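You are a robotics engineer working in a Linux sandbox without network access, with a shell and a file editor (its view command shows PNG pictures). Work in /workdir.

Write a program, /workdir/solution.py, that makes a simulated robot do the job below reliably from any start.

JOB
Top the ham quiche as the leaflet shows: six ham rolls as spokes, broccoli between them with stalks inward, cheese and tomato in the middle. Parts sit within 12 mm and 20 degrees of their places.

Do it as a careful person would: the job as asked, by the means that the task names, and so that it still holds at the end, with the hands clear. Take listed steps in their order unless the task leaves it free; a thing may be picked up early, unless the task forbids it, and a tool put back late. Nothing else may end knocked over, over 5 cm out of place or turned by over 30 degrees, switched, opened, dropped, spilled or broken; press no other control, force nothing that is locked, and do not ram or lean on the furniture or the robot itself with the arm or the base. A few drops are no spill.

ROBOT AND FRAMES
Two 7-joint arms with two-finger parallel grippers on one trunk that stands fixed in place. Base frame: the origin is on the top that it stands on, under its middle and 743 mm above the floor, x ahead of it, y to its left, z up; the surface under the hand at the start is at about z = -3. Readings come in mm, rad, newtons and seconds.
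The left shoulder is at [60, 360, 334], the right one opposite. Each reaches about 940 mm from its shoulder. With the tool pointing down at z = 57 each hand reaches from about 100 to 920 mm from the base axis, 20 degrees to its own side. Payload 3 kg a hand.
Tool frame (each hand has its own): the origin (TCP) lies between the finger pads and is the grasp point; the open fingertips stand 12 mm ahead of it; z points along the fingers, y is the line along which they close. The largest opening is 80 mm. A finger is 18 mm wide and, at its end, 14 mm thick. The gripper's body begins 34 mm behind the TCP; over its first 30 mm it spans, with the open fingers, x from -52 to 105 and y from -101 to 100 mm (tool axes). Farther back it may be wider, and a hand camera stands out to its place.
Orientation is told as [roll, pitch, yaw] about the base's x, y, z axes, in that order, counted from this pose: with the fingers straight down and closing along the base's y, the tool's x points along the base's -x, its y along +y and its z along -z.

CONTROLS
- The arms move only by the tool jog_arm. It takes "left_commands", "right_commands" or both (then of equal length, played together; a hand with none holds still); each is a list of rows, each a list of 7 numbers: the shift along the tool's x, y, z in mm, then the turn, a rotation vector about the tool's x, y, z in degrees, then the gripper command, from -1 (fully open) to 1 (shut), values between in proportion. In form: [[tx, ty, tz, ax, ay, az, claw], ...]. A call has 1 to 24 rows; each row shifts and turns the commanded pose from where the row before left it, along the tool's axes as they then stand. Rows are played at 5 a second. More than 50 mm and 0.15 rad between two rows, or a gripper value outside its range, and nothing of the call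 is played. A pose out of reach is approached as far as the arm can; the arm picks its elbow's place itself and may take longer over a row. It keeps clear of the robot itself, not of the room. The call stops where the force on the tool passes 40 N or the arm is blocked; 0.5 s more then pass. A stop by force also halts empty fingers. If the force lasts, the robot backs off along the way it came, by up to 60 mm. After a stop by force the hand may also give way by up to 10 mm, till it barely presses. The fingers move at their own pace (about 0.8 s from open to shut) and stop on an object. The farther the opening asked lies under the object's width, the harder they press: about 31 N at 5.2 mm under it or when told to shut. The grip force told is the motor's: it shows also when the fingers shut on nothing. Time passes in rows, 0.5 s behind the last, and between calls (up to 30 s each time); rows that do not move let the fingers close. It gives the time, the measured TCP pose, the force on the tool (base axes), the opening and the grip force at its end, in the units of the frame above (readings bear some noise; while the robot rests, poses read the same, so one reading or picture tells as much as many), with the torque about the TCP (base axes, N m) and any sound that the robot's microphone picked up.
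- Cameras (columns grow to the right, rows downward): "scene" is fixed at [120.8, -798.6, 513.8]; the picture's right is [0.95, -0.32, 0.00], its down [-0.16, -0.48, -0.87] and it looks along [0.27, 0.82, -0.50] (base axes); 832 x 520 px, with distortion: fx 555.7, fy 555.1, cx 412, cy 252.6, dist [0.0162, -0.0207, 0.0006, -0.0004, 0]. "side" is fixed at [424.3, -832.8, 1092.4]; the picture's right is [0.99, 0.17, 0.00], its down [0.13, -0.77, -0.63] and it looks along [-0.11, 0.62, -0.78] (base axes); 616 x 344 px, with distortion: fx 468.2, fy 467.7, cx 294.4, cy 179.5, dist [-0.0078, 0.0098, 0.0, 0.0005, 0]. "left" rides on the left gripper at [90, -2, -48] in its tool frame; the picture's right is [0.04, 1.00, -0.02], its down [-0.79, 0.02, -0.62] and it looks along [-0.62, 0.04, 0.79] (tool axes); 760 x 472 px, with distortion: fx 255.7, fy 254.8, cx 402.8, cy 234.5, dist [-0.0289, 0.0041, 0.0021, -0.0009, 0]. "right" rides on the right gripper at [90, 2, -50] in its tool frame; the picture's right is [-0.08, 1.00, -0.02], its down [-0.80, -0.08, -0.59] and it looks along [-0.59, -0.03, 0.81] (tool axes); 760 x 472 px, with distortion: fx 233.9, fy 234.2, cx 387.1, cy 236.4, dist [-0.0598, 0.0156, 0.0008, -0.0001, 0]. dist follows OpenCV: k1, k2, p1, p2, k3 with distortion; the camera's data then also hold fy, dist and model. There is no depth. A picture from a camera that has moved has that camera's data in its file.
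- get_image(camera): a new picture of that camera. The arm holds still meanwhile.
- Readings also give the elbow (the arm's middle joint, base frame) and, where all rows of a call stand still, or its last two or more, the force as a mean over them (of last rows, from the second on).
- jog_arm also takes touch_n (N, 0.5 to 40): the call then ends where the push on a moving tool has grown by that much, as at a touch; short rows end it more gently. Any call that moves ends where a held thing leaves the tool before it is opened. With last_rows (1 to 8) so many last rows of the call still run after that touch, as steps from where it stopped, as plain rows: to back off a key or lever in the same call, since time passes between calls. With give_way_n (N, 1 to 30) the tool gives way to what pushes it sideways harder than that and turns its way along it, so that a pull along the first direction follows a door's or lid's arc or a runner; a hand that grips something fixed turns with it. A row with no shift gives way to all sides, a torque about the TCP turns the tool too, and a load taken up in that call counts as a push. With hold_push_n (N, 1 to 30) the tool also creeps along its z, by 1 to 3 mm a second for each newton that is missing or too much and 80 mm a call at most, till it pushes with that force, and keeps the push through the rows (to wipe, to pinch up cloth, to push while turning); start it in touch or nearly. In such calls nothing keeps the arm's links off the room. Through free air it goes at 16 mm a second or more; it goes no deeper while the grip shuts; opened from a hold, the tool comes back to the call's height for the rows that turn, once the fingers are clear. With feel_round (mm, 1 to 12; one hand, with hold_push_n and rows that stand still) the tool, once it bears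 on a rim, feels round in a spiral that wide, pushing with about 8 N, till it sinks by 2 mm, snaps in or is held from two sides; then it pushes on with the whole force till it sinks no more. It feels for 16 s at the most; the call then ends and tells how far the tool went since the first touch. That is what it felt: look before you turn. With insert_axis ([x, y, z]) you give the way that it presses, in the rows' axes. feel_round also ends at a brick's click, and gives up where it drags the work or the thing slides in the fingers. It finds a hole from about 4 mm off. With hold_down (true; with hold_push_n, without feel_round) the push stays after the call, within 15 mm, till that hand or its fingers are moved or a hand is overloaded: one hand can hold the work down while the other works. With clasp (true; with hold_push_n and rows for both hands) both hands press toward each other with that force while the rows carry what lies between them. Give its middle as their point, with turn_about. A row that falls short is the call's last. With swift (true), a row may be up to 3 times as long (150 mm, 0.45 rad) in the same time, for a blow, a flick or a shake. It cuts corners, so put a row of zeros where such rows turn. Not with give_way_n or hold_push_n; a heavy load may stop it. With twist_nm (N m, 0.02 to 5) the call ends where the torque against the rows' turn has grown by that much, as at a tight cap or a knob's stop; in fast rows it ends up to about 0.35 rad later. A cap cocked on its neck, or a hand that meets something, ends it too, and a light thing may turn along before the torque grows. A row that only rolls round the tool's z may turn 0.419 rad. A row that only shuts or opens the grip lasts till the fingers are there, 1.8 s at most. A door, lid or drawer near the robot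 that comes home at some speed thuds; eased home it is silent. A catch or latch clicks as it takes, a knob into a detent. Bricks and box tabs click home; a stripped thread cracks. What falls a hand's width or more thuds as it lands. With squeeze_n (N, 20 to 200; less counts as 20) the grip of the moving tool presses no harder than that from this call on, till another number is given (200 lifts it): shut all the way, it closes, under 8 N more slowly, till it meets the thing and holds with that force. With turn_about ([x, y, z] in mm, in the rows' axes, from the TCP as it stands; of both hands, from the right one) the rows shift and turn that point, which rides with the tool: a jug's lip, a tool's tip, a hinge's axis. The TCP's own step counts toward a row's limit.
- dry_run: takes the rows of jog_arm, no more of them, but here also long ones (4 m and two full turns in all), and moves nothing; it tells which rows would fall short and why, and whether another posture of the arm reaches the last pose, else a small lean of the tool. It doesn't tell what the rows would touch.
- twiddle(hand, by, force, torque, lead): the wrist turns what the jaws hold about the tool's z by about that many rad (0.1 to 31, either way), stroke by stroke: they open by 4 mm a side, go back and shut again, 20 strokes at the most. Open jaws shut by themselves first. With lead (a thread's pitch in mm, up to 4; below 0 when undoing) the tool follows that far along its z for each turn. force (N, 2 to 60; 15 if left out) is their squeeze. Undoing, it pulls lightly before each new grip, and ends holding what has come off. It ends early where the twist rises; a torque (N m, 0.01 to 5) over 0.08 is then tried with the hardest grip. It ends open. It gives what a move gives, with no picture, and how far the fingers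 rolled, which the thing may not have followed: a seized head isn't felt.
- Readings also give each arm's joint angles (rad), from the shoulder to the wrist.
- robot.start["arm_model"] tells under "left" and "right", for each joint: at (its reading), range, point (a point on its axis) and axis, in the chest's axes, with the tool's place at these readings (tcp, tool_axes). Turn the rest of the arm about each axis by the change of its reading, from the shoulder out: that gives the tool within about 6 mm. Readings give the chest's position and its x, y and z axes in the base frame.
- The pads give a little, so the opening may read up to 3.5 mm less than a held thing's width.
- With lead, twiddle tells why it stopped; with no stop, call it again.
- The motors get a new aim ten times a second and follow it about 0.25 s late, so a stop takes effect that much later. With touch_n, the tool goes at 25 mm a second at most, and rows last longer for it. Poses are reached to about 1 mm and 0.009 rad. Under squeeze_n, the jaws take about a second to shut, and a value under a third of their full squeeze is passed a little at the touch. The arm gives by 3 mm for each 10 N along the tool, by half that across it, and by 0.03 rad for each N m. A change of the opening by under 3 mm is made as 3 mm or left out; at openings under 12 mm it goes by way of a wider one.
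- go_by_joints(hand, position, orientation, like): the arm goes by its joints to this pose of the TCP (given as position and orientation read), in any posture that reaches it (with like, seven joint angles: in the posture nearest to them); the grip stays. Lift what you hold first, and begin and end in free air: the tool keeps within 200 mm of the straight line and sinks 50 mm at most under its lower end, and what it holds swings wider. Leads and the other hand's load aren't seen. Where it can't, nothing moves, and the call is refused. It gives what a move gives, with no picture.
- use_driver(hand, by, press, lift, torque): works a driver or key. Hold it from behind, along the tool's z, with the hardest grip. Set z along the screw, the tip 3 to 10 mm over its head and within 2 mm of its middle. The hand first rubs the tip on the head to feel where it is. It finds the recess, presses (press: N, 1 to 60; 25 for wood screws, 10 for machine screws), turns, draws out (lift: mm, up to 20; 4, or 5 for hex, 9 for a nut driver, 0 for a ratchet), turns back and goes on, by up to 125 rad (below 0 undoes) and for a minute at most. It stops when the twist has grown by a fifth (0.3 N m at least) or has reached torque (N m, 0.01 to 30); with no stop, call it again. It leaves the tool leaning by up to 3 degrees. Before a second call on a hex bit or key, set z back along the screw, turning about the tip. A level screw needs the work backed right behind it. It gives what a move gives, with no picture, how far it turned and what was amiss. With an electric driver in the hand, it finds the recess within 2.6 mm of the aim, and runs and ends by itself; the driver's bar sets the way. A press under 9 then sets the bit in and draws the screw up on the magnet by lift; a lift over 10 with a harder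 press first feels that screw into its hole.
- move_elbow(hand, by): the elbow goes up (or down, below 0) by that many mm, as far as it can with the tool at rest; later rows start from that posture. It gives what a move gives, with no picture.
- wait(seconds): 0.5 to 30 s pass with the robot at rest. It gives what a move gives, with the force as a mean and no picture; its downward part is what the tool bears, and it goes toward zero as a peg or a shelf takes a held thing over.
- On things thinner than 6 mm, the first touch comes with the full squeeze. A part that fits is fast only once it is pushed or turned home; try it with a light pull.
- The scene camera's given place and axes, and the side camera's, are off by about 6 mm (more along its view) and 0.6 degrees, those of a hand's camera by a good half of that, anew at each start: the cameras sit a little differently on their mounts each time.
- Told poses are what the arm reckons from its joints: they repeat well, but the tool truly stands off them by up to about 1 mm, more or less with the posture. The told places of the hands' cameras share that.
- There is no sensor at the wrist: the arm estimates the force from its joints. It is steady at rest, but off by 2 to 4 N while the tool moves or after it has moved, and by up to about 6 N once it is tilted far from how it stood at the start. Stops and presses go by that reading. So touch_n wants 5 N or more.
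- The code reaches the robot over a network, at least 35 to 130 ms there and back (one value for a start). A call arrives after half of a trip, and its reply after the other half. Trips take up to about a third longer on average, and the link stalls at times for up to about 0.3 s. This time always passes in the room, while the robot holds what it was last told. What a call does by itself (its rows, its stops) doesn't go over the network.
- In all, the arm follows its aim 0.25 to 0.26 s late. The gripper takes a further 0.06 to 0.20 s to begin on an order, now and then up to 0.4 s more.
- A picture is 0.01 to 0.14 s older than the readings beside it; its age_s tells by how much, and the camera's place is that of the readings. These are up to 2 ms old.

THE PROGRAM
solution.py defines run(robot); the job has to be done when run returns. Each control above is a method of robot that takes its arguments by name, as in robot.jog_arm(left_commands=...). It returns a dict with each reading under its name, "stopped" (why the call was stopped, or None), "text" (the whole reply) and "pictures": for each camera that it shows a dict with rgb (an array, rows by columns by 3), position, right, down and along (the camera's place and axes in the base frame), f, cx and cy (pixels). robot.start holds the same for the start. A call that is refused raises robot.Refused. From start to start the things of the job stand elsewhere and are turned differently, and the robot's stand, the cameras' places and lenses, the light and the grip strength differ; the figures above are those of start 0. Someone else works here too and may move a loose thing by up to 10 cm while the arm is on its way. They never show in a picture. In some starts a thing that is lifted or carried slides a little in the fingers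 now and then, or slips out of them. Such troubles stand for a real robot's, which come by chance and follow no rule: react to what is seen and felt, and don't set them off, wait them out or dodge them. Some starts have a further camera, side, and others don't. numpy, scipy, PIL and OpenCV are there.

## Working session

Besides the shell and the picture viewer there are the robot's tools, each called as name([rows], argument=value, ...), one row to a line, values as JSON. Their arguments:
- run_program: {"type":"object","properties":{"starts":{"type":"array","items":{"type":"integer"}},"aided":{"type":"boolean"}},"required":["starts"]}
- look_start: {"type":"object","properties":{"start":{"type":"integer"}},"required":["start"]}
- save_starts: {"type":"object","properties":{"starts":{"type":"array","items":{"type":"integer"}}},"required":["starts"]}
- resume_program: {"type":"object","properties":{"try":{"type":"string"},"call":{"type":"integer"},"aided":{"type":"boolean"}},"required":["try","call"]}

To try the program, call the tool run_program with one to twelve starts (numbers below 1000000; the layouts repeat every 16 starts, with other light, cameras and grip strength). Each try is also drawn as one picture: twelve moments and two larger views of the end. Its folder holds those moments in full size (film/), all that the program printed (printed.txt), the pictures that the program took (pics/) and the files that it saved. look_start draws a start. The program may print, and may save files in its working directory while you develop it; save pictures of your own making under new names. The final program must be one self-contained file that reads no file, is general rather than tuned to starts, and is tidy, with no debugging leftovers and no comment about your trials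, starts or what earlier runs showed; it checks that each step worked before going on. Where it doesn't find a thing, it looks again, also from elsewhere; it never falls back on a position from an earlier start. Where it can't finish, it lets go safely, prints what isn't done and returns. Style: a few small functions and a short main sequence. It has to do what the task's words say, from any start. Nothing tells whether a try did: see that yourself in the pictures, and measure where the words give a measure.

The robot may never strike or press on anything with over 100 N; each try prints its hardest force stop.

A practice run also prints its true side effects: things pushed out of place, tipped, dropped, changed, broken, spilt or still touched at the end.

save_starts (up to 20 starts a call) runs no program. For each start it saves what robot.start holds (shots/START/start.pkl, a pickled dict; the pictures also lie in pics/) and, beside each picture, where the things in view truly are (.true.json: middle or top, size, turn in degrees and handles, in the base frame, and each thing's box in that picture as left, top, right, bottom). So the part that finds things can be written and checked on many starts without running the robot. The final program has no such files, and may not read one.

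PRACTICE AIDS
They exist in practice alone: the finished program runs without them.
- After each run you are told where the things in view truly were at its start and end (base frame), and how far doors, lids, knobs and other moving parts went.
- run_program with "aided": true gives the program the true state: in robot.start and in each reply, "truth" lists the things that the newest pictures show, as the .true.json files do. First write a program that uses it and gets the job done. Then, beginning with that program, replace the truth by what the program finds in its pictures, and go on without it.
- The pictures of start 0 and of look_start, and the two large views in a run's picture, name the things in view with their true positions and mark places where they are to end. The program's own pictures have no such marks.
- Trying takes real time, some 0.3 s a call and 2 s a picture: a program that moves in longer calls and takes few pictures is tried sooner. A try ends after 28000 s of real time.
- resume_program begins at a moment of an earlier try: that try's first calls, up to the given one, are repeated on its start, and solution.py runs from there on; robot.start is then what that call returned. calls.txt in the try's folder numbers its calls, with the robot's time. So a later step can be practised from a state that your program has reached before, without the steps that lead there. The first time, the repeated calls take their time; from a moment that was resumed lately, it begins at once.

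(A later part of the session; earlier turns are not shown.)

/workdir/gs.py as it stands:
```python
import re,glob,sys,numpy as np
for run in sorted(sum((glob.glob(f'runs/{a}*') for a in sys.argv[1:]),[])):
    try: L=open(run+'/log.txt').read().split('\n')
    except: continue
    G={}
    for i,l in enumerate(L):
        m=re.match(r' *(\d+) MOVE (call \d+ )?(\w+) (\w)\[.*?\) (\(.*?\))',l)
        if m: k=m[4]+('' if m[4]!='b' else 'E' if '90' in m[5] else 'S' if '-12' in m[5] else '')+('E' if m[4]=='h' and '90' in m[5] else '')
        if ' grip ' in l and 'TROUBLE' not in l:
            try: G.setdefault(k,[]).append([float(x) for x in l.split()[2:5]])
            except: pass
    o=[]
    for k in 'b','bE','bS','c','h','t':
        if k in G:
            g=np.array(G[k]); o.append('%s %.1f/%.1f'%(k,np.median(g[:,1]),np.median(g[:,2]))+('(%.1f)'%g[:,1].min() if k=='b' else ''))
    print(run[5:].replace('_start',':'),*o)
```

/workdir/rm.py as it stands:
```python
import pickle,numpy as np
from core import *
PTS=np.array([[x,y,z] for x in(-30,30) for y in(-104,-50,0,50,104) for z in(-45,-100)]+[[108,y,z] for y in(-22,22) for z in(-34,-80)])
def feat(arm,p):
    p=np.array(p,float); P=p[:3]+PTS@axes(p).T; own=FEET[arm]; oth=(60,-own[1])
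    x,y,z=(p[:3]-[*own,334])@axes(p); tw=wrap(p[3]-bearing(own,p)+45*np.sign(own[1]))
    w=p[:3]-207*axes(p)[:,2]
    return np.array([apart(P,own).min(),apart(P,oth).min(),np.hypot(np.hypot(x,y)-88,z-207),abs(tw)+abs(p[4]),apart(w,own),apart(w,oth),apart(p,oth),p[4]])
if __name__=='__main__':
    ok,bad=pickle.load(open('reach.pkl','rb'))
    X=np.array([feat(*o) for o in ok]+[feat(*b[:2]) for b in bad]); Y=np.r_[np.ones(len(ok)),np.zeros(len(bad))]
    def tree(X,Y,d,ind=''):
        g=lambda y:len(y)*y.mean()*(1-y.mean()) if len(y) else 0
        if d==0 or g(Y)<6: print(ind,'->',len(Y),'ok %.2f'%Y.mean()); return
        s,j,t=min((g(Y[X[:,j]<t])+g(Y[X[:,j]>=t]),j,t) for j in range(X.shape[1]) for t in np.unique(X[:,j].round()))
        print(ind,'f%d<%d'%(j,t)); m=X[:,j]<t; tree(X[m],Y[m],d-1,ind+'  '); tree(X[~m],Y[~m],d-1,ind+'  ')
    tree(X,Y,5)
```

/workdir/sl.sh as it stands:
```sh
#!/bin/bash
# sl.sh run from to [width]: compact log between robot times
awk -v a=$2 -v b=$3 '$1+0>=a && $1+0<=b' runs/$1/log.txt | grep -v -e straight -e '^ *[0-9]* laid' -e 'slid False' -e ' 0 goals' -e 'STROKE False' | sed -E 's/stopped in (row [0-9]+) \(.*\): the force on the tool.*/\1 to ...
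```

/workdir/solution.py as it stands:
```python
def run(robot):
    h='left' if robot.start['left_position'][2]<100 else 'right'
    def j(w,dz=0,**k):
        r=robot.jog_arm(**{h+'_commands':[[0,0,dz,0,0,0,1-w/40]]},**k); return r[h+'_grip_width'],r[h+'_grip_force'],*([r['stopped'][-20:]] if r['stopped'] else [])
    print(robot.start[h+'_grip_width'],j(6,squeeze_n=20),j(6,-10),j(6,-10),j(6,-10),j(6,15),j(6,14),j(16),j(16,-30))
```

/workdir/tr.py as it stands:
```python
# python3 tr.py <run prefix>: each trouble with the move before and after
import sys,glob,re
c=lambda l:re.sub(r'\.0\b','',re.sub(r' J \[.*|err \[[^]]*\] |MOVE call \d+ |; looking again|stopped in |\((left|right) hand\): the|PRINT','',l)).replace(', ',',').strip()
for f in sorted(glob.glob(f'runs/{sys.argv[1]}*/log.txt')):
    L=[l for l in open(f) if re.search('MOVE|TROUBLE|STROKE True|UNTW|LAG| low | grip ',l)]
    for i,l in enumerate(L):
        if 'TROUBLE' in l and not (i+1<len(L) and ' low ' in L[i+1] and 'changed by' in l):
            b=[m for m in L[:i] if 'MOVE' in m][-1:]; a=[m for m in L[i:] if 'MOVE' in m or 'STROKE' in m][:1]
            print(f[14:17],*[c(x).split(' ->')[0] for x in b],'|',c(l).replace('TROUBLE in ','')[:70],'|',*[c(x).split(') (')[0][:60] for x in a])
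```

```bash
cd /workdir && grep -h 'fell short (' runs/066_start30[69]/log.txt runs/052_start242/log.txt | cut -c1-420; ./sl.sh 066_start309 345 480 150 | grep -v loose; echo; ./sl.sh 066_start315 775 1340 170 | grep -v -e loose -e plan; grep -h laid runs/066_start315/log.txt | sed -n '7,14p' | cut -c1-220; head -c 1500 runs/066_start324/log.txt | grep -o 'q\[[^ ]*'; grep -m2 laid runs/066_start324/log.txt
```

```text
  904 TROUBLE in jog the left arm fell short ([205.0, -316.0, 13.0, -180.0, 0.0], [212.0, -316.0, 32.0, -180.0, 0.0], [0.96, 0.94, 0.47, 1.55, -0.55, 0.78, -1.48], "left joints allow a turn about the tool's z of: [0.175, -0.349]")
  377 TROUBLE in jog the right arm fell short ([271.0, 150.0, 85.0, 101.0, 50.0], [271.0, 149.0, 85.0, 101.0, 39.0], [0.86, 0.79, 0.51, 1.64, -0.61, 1.52, -0.14], 'right hand out of reach, approached as far as the arm can: row 23 (row 23: the arm would meet the other arm; short by 0.0 mm and 0.07 rad)')
 1018 TROUBLE in jog the left arm fell short ([210.0, -312.0, 3.0, -165.0, 0.0], [211.0, -316.0, 15.0, -165.0, -0.0], [0.89, 1.01, 0.56, 1.53, -0.67, 0.79, -1.16], "left joints allow a turn about the tool's z of: [0.175, -0.175]")
  347 plan right c[12.6,-244,1.6]0(0.92) 1 targets risk 14 True 12 dry 0s 
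  347 299 right c[12.6,-244,1.6]0(0.92) (0,75) (0,50,2.5,3) room 8.7 -> [271,150,40,101,50] room 4.2
  359   low [13.4,-241.8,12.6,75,50] F [2.2,0,-0.2] w 51 0.1
  360   grip 39 40.9 5.1
  363 UNTWIST right [37,-159,85,75,50] holds [0.5,0.2,1,2.8,-0,1.1,0.2] [271,150,85,101,50] short: row 21 (row 21: the arm would meet the other arm; s
  377  right arm fell short ([271,150,85,101,50],[271,149,85,101,39],[0.86,0.79,0.51,1.64,-0.61,1.52,-0.14],'right hand out of reach,approached as far
  389   low [158.5,-210,23.6,75,50] F [1.9,2.1,-0.3] w 40.9 5.1
  457 362 left c[157,-212.3,11.6]0(0.78) (0,75) (180,0,2.5,0) room 13.5 -> [272,147,38,283,0] room 29.6
  468   low [156.8,-213.5,20.2,255,0] F [0.4,-1.6,0.3] w 55.2 0.1
  469   grip 39 40.6 7.9
  480   low [272.2,147.3,37.7,283,0] F [0.1,0.3,-1.7] w 40.6 8.1

  778 494 left b[329.4,409.5,9.2]102(0.81) (5.5,10) (180,20,2.5,6) room 16.5 -> [383,108,42,516,20] room 4.6
  788   low [330.5,409.4,18.1,292.4,20] F [0,-1.3,0.6] w 40.9 0.1
  789   grip 0 24.8 17.3
  798 TROUBLE in jog stopped in row 4 (left hand): the held thing left the tool 
  869 LEVELS 3 b[392.2,164.6,31.7]293(0.69)
  869 558 left b[392.2,164.6,31.7]293(0.69) (0,90) (0,0,2.5,-3) room 7 -> [356,417,17,330,0] room 22.5
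  880 TROUBLE in jog row 14 touch
  944 LEVELS 3 b[392.5,164.5,31.7]291(0.66)
  957 617 right b[392.5,164.5,31.7]291(0.66) (0,90) (0,0,2.5,-3) room 6.4 -> [327,383,17,420,0] room 5.8
  966 TROUBLE in jog row 15 touch
 1035 LEVELS 3 b[391.7,162.6,31.7]290(0.67)
 1047 680 right b[391.7,162.6,31.7]290(0.67) (0,90) (180,0,2.5,3) room 8.4 -> [327,383,17,600,0] room 5.8
 1061 TROUBLE in jog row 17 touch
 1135 LEVELS 3 b[389.1,160.3,39.6]287(0.69)
 1135 741 left b[389.1,160.3,39.6]287(0.69) (5.5,0) (0,10,2.5,-3) room 3.9 -> [386,107,41,326,10] room 8.5
 1148   low [389.8,157.9,47.5,287.1,10] F [3.4,-1.9,3.5] w 31.9 0.4
 1149   grip 0 15.6 16.2
 1159 TROUBLE in jog row 10 touch
 1167 TROUBLE in jog row 10 touch
 1167   low [360.8,414.5,18.1,330,10] F [2.1,-1.8,1.1] w 13.5 17.8
 1223 803 left b[355.7,423.1,9.2]330(0.77) (5.5,-10) (0,0,2.5,0) room 27.9 -> [389,105,45,316,0] room 4
 1235   low [362,418.9,15.8,314.6,0] F [0.7,0.3,1.1] w 40.6 0
 1237   grip 0 22.1 16.9
 1248   low [388.5,105.2,45.3,316,0] F [1.4,-1.4,1.8] w 22.1 16.7
 1262 LEVELS 3 b[382.9,110.7,31.7]314(0.56)
 1262 829 left b[382.9,110.7,31.7]314(0.56) (5.5,0) (0,0,2.5,-3) room 4.6 -> [386,107,39,326,0] room 7.2
 1272   low [384.7,108.9,38.3,314.3,0] F [0.6,-0.1,0.4] w 31.9 0.1
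 1274  fingers got no proper hold of the broccoli floret 
 1339 883 left h[276.2,-168,14.7]46(0.82) (0,0) (180,0,5,-6) room 9.6 -> [304,102,54,596,0] room 6.4
  416 laid [331.4, 143.4] c26:0.4,-0.1,0(0.93) b266:1.5,0.4,0(0.75) b86:5.1,-0.6,0(0.72) b146:2.6,0.6,0(0.70)
  456 laid [331.6, 143.8] c26:0.3,-0.1,0(0.93) b266:1.7,0.4,1(0.73) b146:2.7,0.6,-0(0.73) b26:4.2,-0.4,-1(0.71) b86:4.7,-0.5,1(0.69)
  536 laid [331.6, 143.4] c26:0.4,-0.0,0(0.93) b266:1.6,0.3,-0(0.75) b86:4.8,-0.6,-1(0.73) b146:2.6,0.5,-0(0.73) b26:4.1,-0.2,-2(0.72)
  634 laid [331.4, 143.6] c26:0.4,-0.1,0(0.93) b266:1.6,0.6,1(0.75) b146:2.8,0.5,-0(0.72) b26:4.1,-0.3,-2(0.70) b86:4.6,-0.6,-1(0.69)
  673 laid [331.4, 143.4] c26:0.4,-0.1,0(0.92) b266:1.4,0.6,1(0.74) b26:4.3,-0.3,-1(0.74) b206:3.2,0.2,-0(0.74) b86:4.9,-0.8,-0(0.72) b146:2.7,0.4,-0(0.72)
  759 laid [331.6, 143.6] c26:0.3,-0.1,0(0.93) b266:1.5,0.4,-0(0.75) b146:2.6,0.6,-0(0.72) b206:3.6,0.2,-0(0.72) b26:4.1,-0.5,-2(0.72) b86:4.8,-0.7,-0(0.72)
  862 laid [331.5, 143.5] c26:0.3,-0.1,0(0.92) b266:1.7,0.6,1(0.75) b206:3.5,0.3,-0(0.73) b146:2.7,0.6,-0(0.72) b86:4.7,-0.5,1(0.70) b26:4.3,-7.6,-93(0.69)
  937 laid [331.6, 143.6] c26:0.5,-0.1,0(0.92) b266:1.7,0.6,1(0.76) b206:3.3,0.4,1(0.73) b86:5.0,-0.8,-1(0.73) b146:2.7,0.5,0(0.73) b26:4.4,-7.8,-95(0.66)
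q[336.3,-15.8,17.3]0(0.59)
q[320.9,-20.8,17.3]0(1.00)
  158 TROUBLE in find_laid the quiche is not where it was 
  214 laid [320.6, -20.7]
```

```bash
cd /workdir && cp core.py core_075.py && cat core.py devtail.py > solution.py && python3 -c "import core"
```

```text
(no output)
```

run_program(starts=[307,317,324,327,328,329,330,331,333,334,336,340])

```text
start 307: the program ran to its end; ended at 749 s after 442 calls; force stops 0; side effects: none; picture: runs/075_start307/film.png
truly, at the start (base frame, mm): ham quiche middle [361.0, -116.0, 14.0], turned -79.0 degrees; broccoli floret middle [190.0, 167.0, 3.0], turned -73.0 degrees; broccoli floret middle [233.0, 123.0, 3.0], turned 95.0 degrees; broccoli floret middle [247.0, 73.0, 3.0], turned 3.0 degrees; broccoli floret middle [249.0, 195.0, 3.0], turned -176.0 degrees; broccoli floret middle [278.0, 159.0, 3.0], turned -42.0 degrees; broccoli floret middle [329.0, 114.0, 3.0], turned -15.0 degrees; ham roll middle [319.0, -362.0, 8.0], turned -159.0 degrees; ham roll middle [343.0, -398.0, 8.0], turned 34.0 degrees; ham roll middle [341.0, -454.0, 8.0], turned 24.0 degrees; ham roll middle [429.0, -308.0, 8.0], turned -13.0 degrees; ham roll middle [438.0, -367.0, 8.0], turned 21.0 degrees; ham roll middle [451.0, -427.0, 8.0], turned -71.0 degrees; goat cheese round middle [498.0, -428.0, 7.0], turned -56.0 degrees; cherry tomato half middle [232.0, -375.0, -2.0], turned -164.0 degrees; quiche leaflet middle [604.0, -74.0, 123.0], turned -76.0 degrees
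truly, at the end (base frame, mm): ham quiche middle [361.0, -116.0, 14.0], turned -79.0 degrees; broccoli floret middle [425.0, -105.0, 25.0], turned 16.0 degrees; broccoli floret middle [317.0, -68.0, 25.0], turned 131.0 degrees; broccoli floret middle [301.0, -129.0, 25.0], turned -169.0 degrees; broccoli floret middle [379.0, -54.0, 25.0], turned 73.0 degrees; broccoli floret middle [343.0, -175.0, 25.0], turned -107.0 degrees; broccoli floret middle [405.0, -162.0, 25.0], turned -47.0 degrees; ham roll middle [404.0, -78.0, 24.0], turned -138.0 degrees; ham roll middle [376.0, -172.0, 24.0], turned 102.0 degrees; ham roll middle [350.0, -61.0, 24.0], turned 102.0 degrees; ham roll middle [318.0, -151.0, 24.0], turned 42.0 degrees; ham roll middle [311.0, -98.0, 24.0], turned 162.0 degrees; ham roll middle [415.0, -132.0, 24.0], turned -18.0 degrees; goat cheese round middle [362.0, -117.0, 23.0], turned 16.0 degrees; cherry tomato half middle [362.0, -114.0, 37.0], turned -93.0 degrees; small juice bottle middle [244.0, 547.0, 42.0], turned 104.0 degrees
The quiche is topped.

start 317: the program ran to its end; ended at 945 s after 552 calls; force stops 0; side effects: none; picture: runs/075_start317/film.png
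truly, at the start (base frame, mm): ham quiche middle [304.0, 5.0, 23.0], turned -102.0 degrees; broccoli floret middle [175.0, 406.0, 9.0], turned 64.0 degrees; broccoli floret middle [280.0, 334.0, 13.0], turned 133.0 degrees; broccoli floret middle [277.0, 252.0, 13.0], turned -11.0 degrees; broccoli floret middle [367.0, 332.0, 13.0], turned 172.0 degrees; broccoli floret middle [374.0, 275.0, 13.0], turned 37.0 degrees; broccoli floret middle [334.0, 235.0, 13.0], turned 33.0 degrees; ham roll middle [263.0, -174.0, 18.0], turned -164.0 degrees; ham roll middle [260.0, -223.0, 18.0], turned -5.0 degrees; ham roll middle [238.0, -290.0, 18.0], turned -27.0 degrees; ham roll middle [350.0, -175.0, 18.0], turned -168.0 degrees; ham roll middle [348.0, -226.0, 18.0], turned -6.0 degrees; ham roll middle [332.0, -297.0, 18.0], turned -44.0 degrees; goat cheese round middle [359.0, -418.0, 12.0], turned 143.0 degrees; cherry tomato half middle [216.0, -352.0, 18.0], turned -96.0 degrees; quiche leaflet middle [578.0, 6.0, 133.0], turned -89.0 degrees
truly, at the end (base frame, mm): ham quiche middle [304.0, 5.0, 23.0], turned -102.0 degrees; broccoli floret middle [322.0, -51.0, 35.0], turned -73.0 degrees; broccoli floret middle [349.0, 52.0, 35.0], turned 50.0 degrees; broccoli floret middle [261.0, -43.0, 35.0], turned -130.0 degrees; broccoli floret middle [243.0, 18.0, 35.0], turned 169.0 degrees; broccoli floret middle [368.0, -9.0, 35.0], turned -14.0 degrees; broccoli floret middle [285.0, 63.0, 35.0], turned 106.0 degrees; ham roll middle [358.0, 21.0, 34.0], turned -162.0 degrees; ham roll middle [252.0, -12.0, 34.0], turned 18.0 degrees; ham roll middle [316.0, 59.0, 34.0], turned 78.0 degrees; ham roll middle [293.0, -51.0, 34.0], turned -102.0 degrees;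 ham roll middle [347.0, -32.0, 34.0], turned 138.0 degrees; ham roll middle [263.0, 42.0, 34.0], turned -42.0 degrees; goat cheese round middle [305.0, 3.0, 32.0], turned -107.0 degrees; cherry tomato half middle [304.0, 5.0, 47.0], turned 72.0 degrees; small juice bottle middle [347.0, 702.0, 51.0], turned 92.0 degrees
cheese round: the cheese round is not where it was; looking again
The quiche is topped.

start 324: the program ran to its end; ended at 1077 s after 665 calls; force stops 0; side effects: none; picture: runs/075_start324/film.png
truly, at the start (base frame, mm): ham quiche middle [321.0, -19.0, 18.0], turned -103.0 degrees; broccoli floret middle [287.0, 344.0, 7.0], turned 105.0 degrees; broccoli floret middle [190.0, 360.0, 3.0], turned -58.0 degrees; broccoli floret middle [277.0, 241.0, 7.0], turned 138.0 degrees; broccoli floret middle [381.0, 483.0, 3.0], turned -64.0 degrees; broccoli floret middle [352.0, 305.0, 7.0], turned -28.0 degrees; broccoli floret middle [330.0, 246.0, 7.0], turned 135.0 degrees; ham roll middle [291.0, -187.0, 13.0], turned 157.0 degrees; ham roll middle [298.0, -242.0, 13.0], turned 3.0 degrees; ham roll middle [284.0, -297.0, 13.0], turned -162.0 degrees; ham roll middle [369.0, -183.0, 13.0], turned -53.0 degrees; ham roll middle [388.0, -231.0, 13.0], turned 16.0 degrees; ham roll middle [380.0, -297.0, 13.0], turned -123.0 degrees; goat cheese round middle [311.0, -432.0, 6.0], turned -46.0 degrees; cherry tomato half middle [231.0, -306.0, 8.0], turned 146.0 degrees; quiche leaflet middle [599.0, 88.0, 127.0], turned -87.0 degrees
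truly, at the end (base frame, mm): ham quiche middle [321.0, -19.0, 18.0], turned -103.0 degrees; broccoli floret middle [302.0, 40.0, 29.0], turned 107.0 degrees; broccoli floret middle [381.0, -32.0, 29.0], turned -11.0 degrees; broccoli floret middle [363.0, 26.0, 29.0], turned 48.0 degrees; broccoli floret middle [278.0, -68.0, 29.0], turned -133.0 degrees; broccoli floret middle [339.0, -78.0, 29.0], turned -71.0 degrees; broccoli floret middle [258.0, -7.0, 29.0], turned 168.0 degrees; ham roll middle [268.0, -36.0, 29.0], turned 18.0 degrees; ham roll middle [332.0, 37.0, 29.0], turned 78.0 degrees; ham roll middle [308.0, -73.0, 29.0], turned -102.0 degrees; ham roll middle [363.0, -57.0, 29.0], turned -42.0 degrees; ham roll middle [372.0, -3.0, 29.0], turned 18.0 degrees; ham roll middle [280.0, 19.0, 29.0], turned -42.0 degrees; goat cheese round middle [319.0, -20.0, 27.0], turned 149.0 degrees; cherry tomato half middle [322.0, -21.0, 42.0], turned 138.0 degrees; small juice bottle middle [332.0, 690.0, 46.0], turned 96.0 degrees
truly, parts that move: window handle turns from 0 (shut) to 90 (open) degrees: 0 at the start, 0 to 0 on the way, 0 at the end
The quiche is topped.

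start 327: the program ran to its end; ended at 1151 s after 692 calls; force stops 0; side effects: none; picture: runs/075_start327/film.png
truly, at the start (base frame, mm): ham quiche middle [247.0, -143.0, 18.0], turned -67.0 degrees; broccoli floret middle [129.0, 158.0, 7.0], turned -152.0 degrees; broccoli floret middle [187.0, 85.0, 7.0], turned 83.0 degrees; broccoli floret middle [223.0, 206.0, 7.0], turned 159.0 degrees; broccoli floret middle [207.0, 171.0, 7.0], turned -176.0 degrees; broccoli floret middle [242.0, 126.0, 7.0], turned -64.0 degrees; ham roll middle [261.0, -323.0, 12.0], turned -128.0 degrees; ham roll middle [284.0, -373.0, 12.0], turned -116.0 degrees; ham roll middle [284.0, -437.0, 12.0], turned -171.0 degrees; ham roll middle [356.0, -309.0, 12.0], turned -1.0 degrees; ham roll middle [340.0, -360.0, 12.0], turned 123.0 degrees; ham roll middle [353.0, -418.0, 12.0], turned 179.0 degrees; goat cheese round middle [263.0, -537.0, 11.0], turned 137.0 degrees; cherry tomato half middle [211.0, -456.0, 2.0], turned 116.0 degrees; quiche leaflet middle [529.0, -161.0, 127.0], turned -86.0 degrees; ham board middle [318.0, -411.0, -1.0], turned -81.0 degrees
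truly, at the end (base frame, mm): ham quiche middle [247.0, -143.0, 18.0], turned -67.0 degrees; broccoli floret middle [240.0, -205.0, 29.0], turned -95.0 degrees; broccoli floret middle [255.0, -80.0, 29.0], turned 84.0 degrees; broccoli floret middle [304.0, -118.0, 29.0], turned 23.0 degrees; broccoli floret middle [197.0, -107.0, 29.0], turned 144.0 degrees; broccoli floret middle [291.0, -177.0, 29.0], turned -41.0 degrees; broccoli floret middle [190.0, -170.0, 29.0], turned -155.0 degrees; ham roll middle [269.0, -193.0, 28.0], turned -66.0 degrees; ham roll middle [280.0, -97.0, 28.0], turned -126.0 degrees; ham roll middle [226.0, -95.0, 28.0], turned -66.0 degrees; ham roll middle [194.0, -138.0, 28.0], turned 175.0 degrees; ham roll middle [215.0, -188.0, 28.0], turned 54.0 degrees; ham roll middle [306.0, -148.0, 28.0], turned -6.0 degrees; goat cheese round middle [247.0, -144.0, 27.0], turned -79.0 degrees; cherry tomato half middle [248.0, -144.0, 41.0], turned -159.0 degrees; brunch leaflet middle [318.0, 757.0, 127.0], turned -76.0 degrees
broccoli floret: the fingers got no proper hold of the broccoli floret; looking again
The quiche is topped.

start 328: the program ran to its end; ended at 1347 s after 833 calls; force stops 0; side effects: none; picture: runs/075_start328/film.png
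truly, at the start (base frame, mm): ham quiche middle [339.0, -104.0, 22.0], turned -82.0 degrees; broccoli floret middle [280.0, 240.0, 11.0], turned -66.0 degrees; broccoli floret middle [164.0, 246.0, 7.0], turned 66.0 degrees; broccoli floret middle [313.0, 62.0, 7.0], turned 135.0 degrees; broccoli floret middle [320.0, 270.0, 11.0], turned -44.0 degrees; broccoli floret middle [273.0, 195.0, 11.0], turned -153.0 degrees; broccoli floret middle [336.0, 125.0, 11.0], turned -100.0 degrees; ham roll middle [315.0, -306.0, 17.0], turned -145.0 degrees; ham roll middle [321.0, -388.0, 17.0], turned 90.0 degrees; ham roll middle [371.0, -415.0, 17.0], turned -153.0 degrees; ham roll middle [394.0, -275.0, 17.0], turned -105.0 degrees; ham roll middle [422.0, -334.0, 17.0], turned 11.0 degrees; ham roll middle [446.0, -388.0, 17.0], turned -31.0 degrees; goat cheese round middle [338.0, -515.0, 12.0], turned -57.0 degrees; cherry tomato half middle [239.0, -369.0, 7.0], turned -59.0 degrees; quiche leaflet middle [607.0, -67.0, 131.0], turned -80.0 degrees
truly, at the end (base frame, mm): ham quiche middle [340.0, -106.0, 22.0], turned -82.0 degrees; broccoli floret middle [315.0, -164.0, 33.0], turned -113.0 degrees; broccoli floret middle [364.0, -48.0, 33.0], turned 69.0 degrees; broccoli floret middle [401.0, -97.0, 33.0], turned 8.0 degrees; broccoli floret middle [376.0, -156.0, 33.0], turned -53.0 degrees; broccoli floret middle [300.0, -57.0, 33.0], turned 128.0 degrees; broccoli floret middle [279.0, -114.0, 33.0], turned -172.0 degrees; ham roll middle [332.0, -51.0, 33.0], turned -82.0 degrees; ham roll middle [384.0, -71.0, 33.0], turned 38.0 degrees; ham roll middle [297.0, -140.0, 33.0], turned -142.0 degrees; ham roll middle [391.0, -127.0, 33.0], turned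 -22.0 degrees; ham roll middle [289.0, -85.0, 33.0], turned 158.0 degrees; ham roll middle [347.0, -162.0, 33.0], turned 98.0 degrees; goat cheese round middle [339.0, -102.0, 31.0], turned 13.0 degrees; cherry tomato half middle [340.0, -105.0, 46.0], turned -21.0 degrees; small juice bottle middle [302.0, 595.0, 50.0], turned 99.0 degrees
broccoli floret: stopped in row 1 (left hand): the held thing left the tool; looking again
The quiche is topped.

start 329: the program ran to its end; ended at 912 s after 578 calls; force stops 0; side effects: none; picture: runs/075_start329/film.png
truly, at the start (base frame, mm): ham quiche middle [362.0, 74.0, 23.0], turned -89.0 degrees; broccoli floret middle [404.0, 526.0, 8.0], turned -177.0 degrees; broccoli floret middle [329.0, 388.0, 12.0], turned 20.0 degrees; broccoli floret middle [349.0, 345.0, 12.0], turned 163.0 degrees; broccoli floret middle [391.0, 443.0, 12.0], turned 56.0 degrees; broccoli floret middle [432.0, 387.0, 12.0], turned 94.0 degrees; broccoli floret middle [414.0, 324.0, 12.0], turned -107.0 degrees; ham roll middle [222.0, -105.0, 17.0], turned -14.0 degrees; ham roll middle [224.0, -156.0, 17.0], turned -26.0 degrees; ham roll middle [180.0, -195.0, 17.0], turned 157.0 degrees; ham roll middle [317.0, -121.0, 17.0], turned -18.0 degrees; ham roll middle [304.0, -176.0, 17.0], turned 24.0 degrees; ham roll middle [299.0, -222.0, 17.0], turned 161.0 degrees; goat cheese round middle [286.0, -310.0, 16.0], turned 42.0 degrees; cherry tomato half middle [237.0, -241.0, 17.0], turned -174.0 degrees; quiche leaflet middle [586.0, -1.0, 132.0], turned -105.0 degrees
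truly, at the end (base frame, mm): ham quiche middle [362.0, 74.0, 23.0], turned -89.0 degrees; broccoli floret middle [424.0, 78.0, 34.0], turned -7.0 degrees; broccoli floret middle [331.0, 19.0, 34.0], turned -118.0 degrees; broccoli floret middle [328.0, 128.0, 34.0], turned 123.0 degrees; broccoli floret middle [299.0, 71.0, 34.0], turned -180.0 degrees; broccoli floret middle [390.0, 131.0, 34.0], turned 51.0 degrees; broccoli floret middle [395.0, 21.0, 34.0], turned -58.0 degrees; ham roll middle [408.0, 104.0, 33.0], turned -148.0 degrees; ham roll middle [364.0, 20.0, 33.0], turned 92.0 degrees; ham roll middle [359.0, 131.0, 33.0], turned 92.0 degrees; ham roll middle [409.0, 49.0, 33.0], turned 152.0 degrees; ham roll middle [312.0, 43.0, 33.0], turned 32.0 degrees; ham roll middle [312.0, 100.0, 33.0], turned -27.0 degrees; goat cheese round middle [362.0, 73.0, 32.0], turned -169.0 degrees; cherry tomato half middle [361.0, 74.0, 46.0], turned -148.0 degrees
truly, parts that move: window handle turns from 0 (shut) to 90 (open) degrees: 0 at the start, 0 to 0 on the way, 0 at the end
cheese round: stopped in row 7 (right hand): the held thing left the tool; looking again
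The quiche is topped.

start 330: the program ran to its end; ended at 1091 s after 655 calls; force stops 0; side effects: none; picture: runs/075_start330/film.png
truly, at the start (base frame, mm): ham quiche middle [320.0, -100.0, 20.0], turned -59.0 degrees; broccoli floret middle [217.0, 241.0, 9.0], turned 71.0 degrees; broccoli floret middle [202.0, 172.0, 9.0], turned -20.0 degrees; broccoli floret middle [218.0, 110.0, 9.0], turned -66.0 degrees; broccoli floret middle [301.0, 246.0, 9.0], turned 111.0 degrees; broccoli floret middle [314.0, 136.0, 9.0], turned 124.0 degrees; ham roll middle [309.0, -292.0, 14.0], turned 168.0 degrees; ham roll middle [321.0, -356.0, 14.0], turned 120.0 degrees; ham roll middle [325.0, -422.0, 14.0], turned 2.0 degrees; ham roll middle [413.0, -317.0, 14.0], turned 0.0 degrees; ham roll middle [408.0, -363.0, 14.0], turned -27.0 degrees; ham roll middle [402.0, -427.0, 14.0], turned 20.0 degrees; goat cheese round middle [407.0, -513.0, 13.0], turned 32.0 degrees; cherry tomato half middle [210.0, -394.0, 5.0], turned -79.0 degrees; quiche leaflet middle [577.0, -85.0, 129.0], turned -77.0 degrees; ham board middle [358.0, -400.0, 2.0], turned -89.0 degrees
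truly, at the end (base frame, mm): ham quiche middle [320.0, -100.0, 20.0], turned -59.0 degrees; broccoli floret middle [266.0, -68.0, 31.0], turned 149.0 degrees; broccoli floret middle [320.0, -163.0, 31.0], turned -80.0 degrees; broccoli floret middle [265.0, -131.0, 31.0], turned -149.0 degrees; broccoli floret middle [374.0, -66.0, 31.0], turned 30.0 degrees; broccoli floret middle [375.0, -131.0, 31.0], turned -24.0 degrees; broccoli floret middle [320.0, -39.0, 31.0], turned 95.0 degrees; ham roll middle [293.0, -148.0, 30.0], turned -120.0 degrees; ham roll middle [348.0, -149.0, 30.0], turned 120.0 degrees; ham roll middle [349.0, -51.0, 30.0], turned 60.0 degrees; ham roll middle [376.0, -100.0, 30.0], turned 0.0 degrees; ham roll middle [266.0, -100.0, 30.0], turned -180.0 degrees; ham roll middle [293.0, -54.0, 30.0], turned 120.0 degrees; goat cheese round middle [321.0, -101.0, 29.0], turned 62.0 degrees; cherry tomato half middle [321.0, -100.0, 44.0], turned -19.0 degrees; small juice bottle middle [241.0, 579.0, 48.0], turned 101.0 degrees
truly, parts that move: window handle turns from 0 (shut) to 90 (open) degrees: 0 at the start, 0 to 0 on the way, 0 at the end
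The quiche is topped.

start 331: the program ran to its end; ended at 1120 s after 655 calls; force stops 0; side effects: none; picture: runs/075_start331/film.png
truly, at the start (base frame, mm): ham quiche middle [331.0, 143.0, 21.0], turned 175.0 degrees; broccoli floret middle [281.0, 516.0, 10.0], turned -146.0 degrees; broccoli floret middle [298.0, 458.0, 10.0], turned -134.0 degrees; broccoli floret middle [303.0, 379.0, 10.0], turned -72.0 degrees; broccoli floret middle [379.0, 499.0, 10.0], turned 135.0 degrees; broccoli floret middle [341.0, 457.0, 10.0], turned -131.0 degrees; broccoli floret middle [377.0, 384.0, 10.0], turned 57.0 degrees; ham roll middle [305.0, -29.0, 15.0], turned -135.0 degrees; ham roll middle [276.0, -93.0, 15.0], turned -176.0 degrees; ham roll middle [275.0, -168.0, 15.0], turned 45.0 degrees; ham roll middle [368.0, -46.0, 15.0], turned -63.0 degrees; ham roll middle [347.0, -97.0, 15.0], turned 163.0 degrees; ham roll middle [375.0, -138.0, 15.0], turned 22.0 degrees; goat cheese round middle [373.0, -206.0, 14.0], turned -113.0 degrees; cherry tomato half middle [286.0, -214.0, 16.0], turned 60.0 degrees; quiche leaflet middle [588.0, 140.0, 130.0], turned -90.0 degrees
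truly, at the end (base frame, mm): ham quiche middle [331.0, 143.0, 21.0], turned 175.0 degrees; broccoli floret middle [386.0, 108.0, 32.0], turned -33.0 degrees; broccoli floret middle [336.0, 207.0, 32.0], turned 85.0 degrees; broccoli floret middle [325.0, 81.0, 32.0], turned -94.0 degrees; broccoli floret middle [273.0, 113.0, 32.0], turned -155.0 degrees; broccoli floret middle [281.0, 177.0, 32.0], turned 146.0 degrees; broccoli floret middle [387.0, 170.0, 32.0], turned 26.0 degrees; ham roll middle [388.0, 140.0, 31.0], turned -4.0 degrees; ham roll middle [308.0, 191.0, 31.0], turned 116.0 degrees; ham roll middle [363.0, 191.0, 31.0], turned 56.0 degrees; ham roll middle [276.0, 146.0, 31.0], turned -5.0 degrees; ham roll middle [356.0, 91.0, 31.0], turned 116.0 degrees; ham roll middle [299.0, 95.0, 31.0], turned 56.0 degrees; goat cheese round middle [331.0, 143.0, 30.0], turned -87.0 degrees; cherry tomato half middle [333.0, 143.0, 45.0], turned 176.0 degrees; small jam pot middle [304.0, 828.0, 19.0], turned 91.0 degrees
broccoli floret: stopped in row 4 (left hand): the held thing left the tool; looking again
The quiche is topped.

start 333: the program ran to its end; ended at 890 s after 554 calls; force stops 0; side effects: none; picture: runs/075_start333/film.png
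truly, at the start (base frame, mm): ham quiche middle [304.0, 5.0, 23.0], turned -102.0 degrees; broccoli floret middle [175.0, 406.0, 9.0], turned 64.0 degrees; broccoli floret middle [280.0, 334.0, 13.0], turned 133.0 degrees; broccoli floret middle [277.0, 252.0, 13.0], turned -11.0 degrees; broccoli floret middle [367.0, 332.0, 13.0], turned 172.0 degrees; broccoli floret middle [374.0, 275.0, 13.0], turned 37.0 degrees; broccoli floret middle [334.0, 235.0, 13.0], turned 33.0 degrees; ham roll middle [263.0, -174.0, 18.0], turned -164.0 degrees; ham roll middle [260.0, -223.0, 18.0], turned -5.0 degrees; ham roll middle [238.0, -290.0, 18.0], turned -27.0 degrees; ham roll middle [350.0, -175.0, 18.0], turned -168.0 degrees; ham roll middle [348.0, -226.0, 18.0], turned -6.0 degrees; ham roll middle [332.0, -297.0, 18.0], turned -44.0 degrees; goat cheese round middle [359.0, -418.0, 12.0], turned 143.0 degrees; cherry tomato half middle [216.0, -352.0, 18.0], turned -96.0 degrees; window handle middle [779.0, -441.0, 486.0], turned to 0.0 degrees (shut 0.0, open 90.0)
truly, at the end (base frame, mm): ham quiche middle [304.0, 5.0, 23.0], turned -102.0 degrees; broccoli floret middle [320.0, -45.0, 35.0], turned -69.0 degrees; broccoli floret middle [346.0, 50.0, 35.0], turned 58.0 degrees; broccoli floret middle [260.0, -42.0, 35.0], turned -132.0 degrees; broccoli floret middle [242.0, 17.0, 35.0], turned 170.0 degrees; broccoli floret middle [366.0, -9.0, 35.0], turned -14.0 degrees; broccoli floret middle [287.0, 66.0, 35.0], turned 105.0 degrees; ham roll middle [359.0, 22.0, 34.0], turned -162.0 degrees; ham roll middle [346.0, -31.0, 34.0], turned 138.0 degrees; ham roll middle [294.0, -49.0, 34.0], turned 81.0 degrees; ham roll middle [316.0, 60.0, 34.0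], turned -102.0 degrees; ham roll middle [251.0, -13.0, 34.0], turned 18.0 degrees; ham roll middle [263.0, 42.0, 34.0], turned -42.0 degrees; goat cheese round middle [304.0, 4.0, 32.0], turned 164.0 degrees; cherry tomato half middle [304.0, 5.0, 47.0], turned -53.0 degrees; small juice bottle middle [347.0, 702.0, 51.0], turned 92.0 degrees
truly, parts that move: window handle turns from 0 (shut) to 90 (open) degrees: 0 at the start, 0 to 0 on the way, 0 at the end
ham roll: the ham roll is not where it was; looking again
The quiche is topped.

start 334: the program ran to its end; ended at 989 s after 654 calls; force stops 0; side effects: none; picture: runs/075_start334/film.png
truly, at the start (base frame, mm): ham quiche middle [305.0, 48.0, 14.0], turned -84.0 degrees; broccoli floret middle [268.0, 347.0, 3.0], turned -127.0 degrees; broccoli floret middle [153.0, 504.0, -1.0], turned 47.0 degrees; broccoli floret middle [267.0, 271.0, 3.0], turned 157.0 degrees; broccoli floret middle [341.0, 371.0, 3.0], turned 121.0 degrees; broccoli floret middle [308.0, 303.0, 3.0], turned -71.0 degrees; broccoli floret middle [316.0, 240.0, 3.0], turned 161.0 degrees; ham roll middle [262.0, -127.0, 8.0], turned -179.0 degrees; ham roll middle [245.0, -179.0, 8.0], turned 101.0 degrees; ham roll middle [240.0, -239.0, 8.0], turned -176.0 degrees; ham roll middle [319.0, -103.0, 8.0], turned -33.0 degrees; ham roll middle [304.0, -172.0, 8.0], turned 160.0 degrees; ham roll middle [333.0, -251.0, 8.0], turned 152.0 degrees; goat cheese round middle [365.0, -375.0, -3.0], turned -19.0 degrees; cherry tomato half middle [154.0, -267.0, -1.0], turned -131.0 degrees; quiche leaflet middle [567.0, 6.0, 123.0], turned -88.0 degrees
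truly, at the end (base frame, mm): ham quiche middle [305.0, 48.0, 14.0], turned -84.0 degrees; broccoli floret middle [345.0, 0.0, 25.0], turned -57.0 degrees; broccoli floret middle [281.0, -9.0, 25.0], turned -114.0 degrees; broccoli floret middle [267.0, 100.0, 25.0], turned 126.0 degrees; broccoli floret middle [332.0, 105.0, 25.0], turned 67.0 degrees; broccoli floret middle [242.0, 40.0, 25.0], turned -172.0 degrees; broccoli floret middle [368.0, 55.0, 25.0], turned 7.0 degrees; ham roll middle [350.0, 81.0, 24.0], turned 36.0 degrees; ham roll middle [312.0, -5.0, 24.0], turned 96.0 degrees; ham roll middle [300.0, 105.0, 24.0], turned -83.0 degrees; ham roll middle [357.0, 25.0, 24.0], turned 156.0 degrees; ham roll middle [256.0, 70.0, 24.0], turned 156.0 degrees; ham roll middle [260.0, 16.0, 24.0], turned 36.0 degrees; goat cheese round middle [304.0, 47.0, 23.0], turned -13.0 degrees; cherry tomato half middle [305.0, 47.0, 38.0], turned -37.0 degrees; small juice bottle middle [336.0, 744.0, 42.0], turned 92.0 degrees
The quiche is topped.

start 336: the program ran to its end; ended at 2512 s after 2321 calls; force stops 0; side effects: none; picture: runs/075_start336/film.png
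truly, at the start (base frame, mm): ham quiche middle [319.0, 38.0, 21.0], turned -94.0 degrees; broccoli floret middle [218.0, 446.0, 6.0], turned -37.0 degrees; broccoli floret middle [256.0, 342.0, 10.0], turned 97.0 degrees; broccoli floret middle [291.0, 257.0, 10.0], turned -69.0 degrees; broccoli floret middle [348.0, 337.0, 10.0], turned 173.0 degrees; broccoli floret middle [340.0, 272.0, 10.0], turned 31.0 degrees; ham roll middle [281.0, -192.0, 15.0], turned -155.0 degrees; ham roll middle [286.0, -252.0, 15.0], turned -172.0 degrees; ham roll middle [290.0, -299.0, 15.0], turned 171.0 degrees; ham roll middle [356.0, -150.0, 15.0], turned -159.0 degrees; ham roll middle [367.0, -205.0, 15.0], turned 83.0 degrees; ham roll middle [359.0, -263.0, 15.0], turned 172.0 degrees; goat cheese round middle [371.0, -354.0, 14.0], turned -142.0 degrees; cherry tomato half middle [193.0, -373.0, 6.0], turned -118.0 degrees; quiche leaflet middle [583.0, 21.0, 130.0], turned -88.0 degrees; window handle middle [795.0, -437.0, 484.0], turned to 0.0 degrees (shut 0.0, open 90.0)
truly, at the end (base frame, mm): ham quiche middle [319.0, 36.0, 21.0], turned -94.0 degrees; broccoli floret middle [259.0, 40.0, 32.0], turned 176.0 degrees; broccoli floret middle [348.0, -21.0, 32.0], turned -69.0 degrees; broccoli floret middle [285.0, -16.0, 32.0], turned -123.0 degrees; broccoli floret middle [384.0, 31.0, 32.0], turned -3.0 degrees; broccoli floret middle [355.0, 88.0, 32.0], turned 56.0 degrees; broccoli floret middle [293.0, 94.0, 32.0], turned 116.0 degrees; ham roll middle [369.0, 4.0, 31.0], turned -34.0 degrees; ham roll middle [324.0, 93.0, 31.0], turned -94.0 degrees; ham roll middle [316.0, -19.0, 31.0], turned -94.0 degrees; ham roll middle [269.0, 11.0, 31.0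], turned -154.0 degrees; ham roll middle [273.0, 66.0, 31.0], turned 146.0 degrees; ham roll middle [368.0, 60.0, 31.0], turned -154.0 degrees; goat cheese round middle [320.0, 35.0, 30.0], turned -115.0 degrees; cherry tomato half middle [167.0, -313.0, 6.0], turned -121.0 degrees; small juice bottle middle [349.0, 701.0, 49.0], turned 93.0 degrees
truly, parts that move: window handle turns from 0 (shut) to 90 (open) degrees: 0 at the start, 0 to 0 on the way, 0 at the end
tomato half: the tomato half is not where it was; looking again
Not done: a tomato half could not be put in its place, and the later steps were left out

start 340: the program ran to its end; ended at 1177 s after 740 calls; force stops 0; side effects: none; picture: runs/075_start340/film.png
truly, at the start (base frame, mm): ham quiche middle [321.0, -19.0, 18.0], turned -103.0 degrees; broccoli floret middle [287.0, 344.0, 7.0], turned 105.0 degrees; broccoli floret middle [190.0, 360.0, 3.0], turned -58.0 degrees; broccoli floret middle [277.0, 241.0, 7.0], turned 138.0 degrees; broccoli floret middle [381.0, 483.0, 3.0], turned -64.0 degrees; broccoli floret middle [352.0, 305.0, 7.0], turned -28.0 degrees; broccoli floret middle [330.0, 246.0, 7.0], turned 135.0 degrees; ham roll middle [291.0, -187.0, 13.0], turned 157.0 degrees; ham roll middle [298.0, -242.0, 13.0], turned 3.0 degrees; ham roll middle [284.0, -297.0, 13.0], turned -162.0 degrees; ham roll middle [369.0, -183.0, 13.0], turned -53.0 degrees; ham roll middle [388.0, -231.0, 13.0], turned 16.0 degrees; ham roll middle [380.0, -297.0, 13.0], turned -123.0 degrees; goat cheese round middle [311.0, -432.0, 6.0], turned -46.0 degrees; cherry tomato half middle [231.0, -306.0, 8.0], turned 146.0 degrees; quiche leaflet middle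 [599.0, 88.0, 127.0], turned -87.0 degrees
truly, at the end (base frame, mm): ham quiche middle [321.0, -20.0, 18.0], turned -103.0 degrees; broccoli floret middle [302.0, 40.0, 29.0], turned 107.0 degrees; broccoli floret middle [380.0, -35.0, 29.0], turned -12.0 degrees; broccoli floret middle [364.0, 27.0, 29.0], turned 48.0 degrees; broccoli floret middle [279.0, -66.0, 29.0], turned -131.0 degrees; broccoli floret middle [340.0, -80.0, 29.0], turned -72.0 degrees; broccoli floret middle [259.0, -8.0, 29.0], turned 167.0 degrees; ham roll middle [374.0, -2.0, 29.0], turned -163.0 degrees; ham roll middle [332.0, 34.0, 29.0], turned 77.0 degrees; ham roll middle [309.0, -73.0, 29.0], turned -102.0 degrees; ham roll middle [363.0, -58.0, 29.0], turned -42.0 degrees; ham roll middle [268.0, -38.0, 29.0], turned 18.0 degrees; ham roll middle [280.0, 18.0, 29.0], turned -42.0 degrees; goat cheese round middle [322.0, -22.0, 27.0], turned -58.0 degrees; cherry tomato half middle [325.0, -20.0, 42.0], turned 163.0 degrees; small juice bottle middle [332.0, 690.0, 46.0], turned 96.0 degrees
ham roll: the ham roll is not where it was; looking again
The quiche is topped.
```

```bash
cd /workdir; grep -n 'MOVE' runs/075_start336/log.txt | tail -1 | cut -c1-160; t=$(grep 'tomato half is not' runs/075_start336/log.txt | head -1 | awk '{print $1}'); ./sl.sh 075_start336 $t 1500 190 | grep -v -e ' low ' -e slid | sed -E 's/t\[[^ ]* //; s/\(0\.[0-9]+\)//g' | head -24; grep -E '1[56][0-9]\.0, -31[0-9]' runs/075_start336/dry.txt | head -150 | sed -E "s/^[0-9]+ [0-9]+ \('(\w)\w+', \[[^]]*\], \[[^,]*,[^,]*,[^,]*, ([^,]*), ([^]]*)\]\).*\(row [0-9]+: ([^;]*); short by ([0-9.]+) mm and ([0-9.]+).*/\1 \2 \3 \4 \5 \6/; s/\.0\b//g; s/the arm would meet the//" | sort -u -k1,1 -k2,2n -k3,3n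 | tr '\n' ';' | cut -c1-3000
```

```text
191: 1411 MOVE call 899 right t[193.9,-373.0,6.0]0(0.70) (0, 150) (180.0, 48.0, 2.5, 0.0) room 3.4 -> [320.0, 38.0, 59.0, 536.0, 48.0] room 14.3
 1416  tomato half is not where it was 
 1446 loose -1 B[330.5,-270.2,2.5]104 t[168,-313,6]0
 1482 plan left 1 targets risk 7.5 False 3 dry 1s hort: row 8,9,10,11,12 (row 8: the arm would meet the robot's bo
 1482 plan left 1 targets risk 10 False 6 dry 1s hort: row 8,9,10,11,12 (row 8: the arm would meet the other arm;
 1492 plan right 1 targets risk 14 False 5 dry 0s short: row 11,12 (row 11: the arm would meet the robot's body; shor
 1500 plan left 1 targets risk 14 False 13 dry 1s hort: row 8,9,10,11,12 (row 8: the arm would meet the other arm;
l -195 -15  other arm 65 0.122;l -180 -15  other arm 38 0.07;l -165 -15  robot's body 32 0.052;l -150 -15  robot's body 33 0.052;l -135 -15  robot's body 38 0.07;l -120 -15  robot's body 48 0.087;l -30 30  other arm 84 0.297;l -30 40  robot's body 35 0.157;r -15 53  robot's body 22 0.105;r 0 50  robot's body 9 0.035;r 15 48  robot's body 19 0;r 15 50  robot's body 18 0;r 15 53  robot's body 16 0;r 30 48  robot's body 19 0;r 30 50  robot's body 18 0;r 30 53  robot's body 16 0;r 45 50  robot's body 12 0.052;r 45 53  robot's body 13 0.052;r 60 53  robot's body 28 0.14;
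```

```bash
cd /workdir && python3 gs.py 075; python3 tr.py 075 | cut -c1-200; sed -n 1,16p sim.py | cut -c1-260
```

```text
075:307 b 24.6/16.9(24.1) c 40.7/14.8 h 17.1/13.8 t 25.9/14.2
075:317 b 25.3/16.3(24.9) c 40.7/10.9 h 17.5/10.6 t 26.7/12.9
075:324 b 25.4/12.2(25.1) bE 36.3/10.0 c 41.2/8.2 h 17.5/8.1 t 25.7/6.8
075:327 b 25.4/13.3(25.0) bE 36.5/9.5 c 41.2/7.6 h 17.5/8.7 t 26.8/10.4
075:328 b 25.1/17.8(24.6) bE 35.9/14.5 c 40.7/11.0 h 17.4/13.7 t 26.0/11.9
075:329 b 25.5/15.9(25.2) bE 36.2/13.4 c 40.9/7.9 h 17.5/10.4 t 26.6/11.7
075:330 b 25.2/18.1(25.0) c 40.6/11.4 h 17.4/12.4 t 26.2/15.1
075:331 b 25.5/13.5(23.3) bE 36.6/10.6 c 41.1/7.6 h 17.8/8.0 t 26.6/10.1
075:333 b 25.3/15.9(25.1) c 41.2/7.9 h 17.4/9.6 t 26.4/12.1
075:334 b 25.4/11.2(22.3) c 41.2/5.7 h 18.0/6.6 t 27.0/8.4
075:336 b 24.7/17.1(24.1) bE 35.2/15.7 c 40.7/11.5 h 17.3/14.4
075:340 b 25.2/14.8(25.2) bE 36.1/11.2 c 40.9/8.4 h 17.4/8.6 t 26.3/11.3
317 174 right c[359.5,-418.2,13.4]0(0.85) (0,90) (0,0,-2.5,0) room 8.5 | 178 pick the cheese round is not where it was | 235 right c[340.2,-483,6.6]0(0.86
327 546 right b[64.1,211.5,2.5]265(0.78) (5.5,0) (180,-15,2.5,0) room 4.7 | 563 pick the fingers got no proper hold of the broccoli floret | 632 left b[-8.7,232.6,2.5]202(0.78
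328 506 left b[325.2,129,11.4]254(0.76) (5.5,10) (0,0,5,-6) room 5.7 | 522 jog row 1  held thing left the tool | 599 STROKE True left b[326.8,123.6,11.4]253(0.70) [330,135,1
329 162 right c[286.4,-310.3,15.2]0(0.85) (0,30) (0,20,2.5,0) room 19.9 | 174 jog row 7  held thing left the tool | 220 right c[286.8,-310.4,15.2]0(0.87
331 390 left b[379.5,498.8,9]135(0.73) (0,90) (180,0,2.5,-3) room 7.8 | 409 jog row 4  held thing left the tool | 465 left b[354.7,446.6,9]62(0.79
333 726 right h[350,-174.5,18.1]12(0.85) (0,0) (0,0,5,0) room 14.6 | 729 pick the ham roll is not where it was | 786 left h[287.7,-229.8,18.1]12(0.87
336 1411 right t[193.9,-373,6]0(0.70) (0,150) (180,48,2.5,0) room 3.4 | 1416 pick the tomato half is not where it was | 1838 STROKE True left B[331,-269.9,2.5]104(0.88) [214,-299,1
340 809 left h[292.3,-187,11.8]156(0.83) (0,0) (180,0,5,0) room 13.4 | 815 pick the ham roll is not where it was | 883 right h[378.3,-296.4,11.8]57(0.74
# offline whole-sequence planner simulation with noise: python3 sim.py seed [layouts]
import sys,glob,pickle,time,numpy as np
import off, core
from off import *
from rm import feat
seed=int(sys.argv[1]); rng=np.random.default_rng(seed)
L=pickle.load(open('layouts.pkl','rb')); LAY={k%16:v for k,v in L.items()}
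N={'ham quiche':QUICHE,'broccoli floret':FLORET,'ham roll':HAM,'goat cheese round':CHEESE,'cherry tomato half':TOMATO,'ham board':BOARD,'floret plate':PLATE}
def reach(a,way):
    a.n+=1
    for p in way:
        if not a.may_reach(p): return False
        if p[2]>160: continue
        F=feat(a.name,p)
        if F[6]<152 or (F[1]<120 and F[6]<206) or F[5]<185 or F[0]<81 or (p[4]<0 and F[3]>=120): return False
    return True
```

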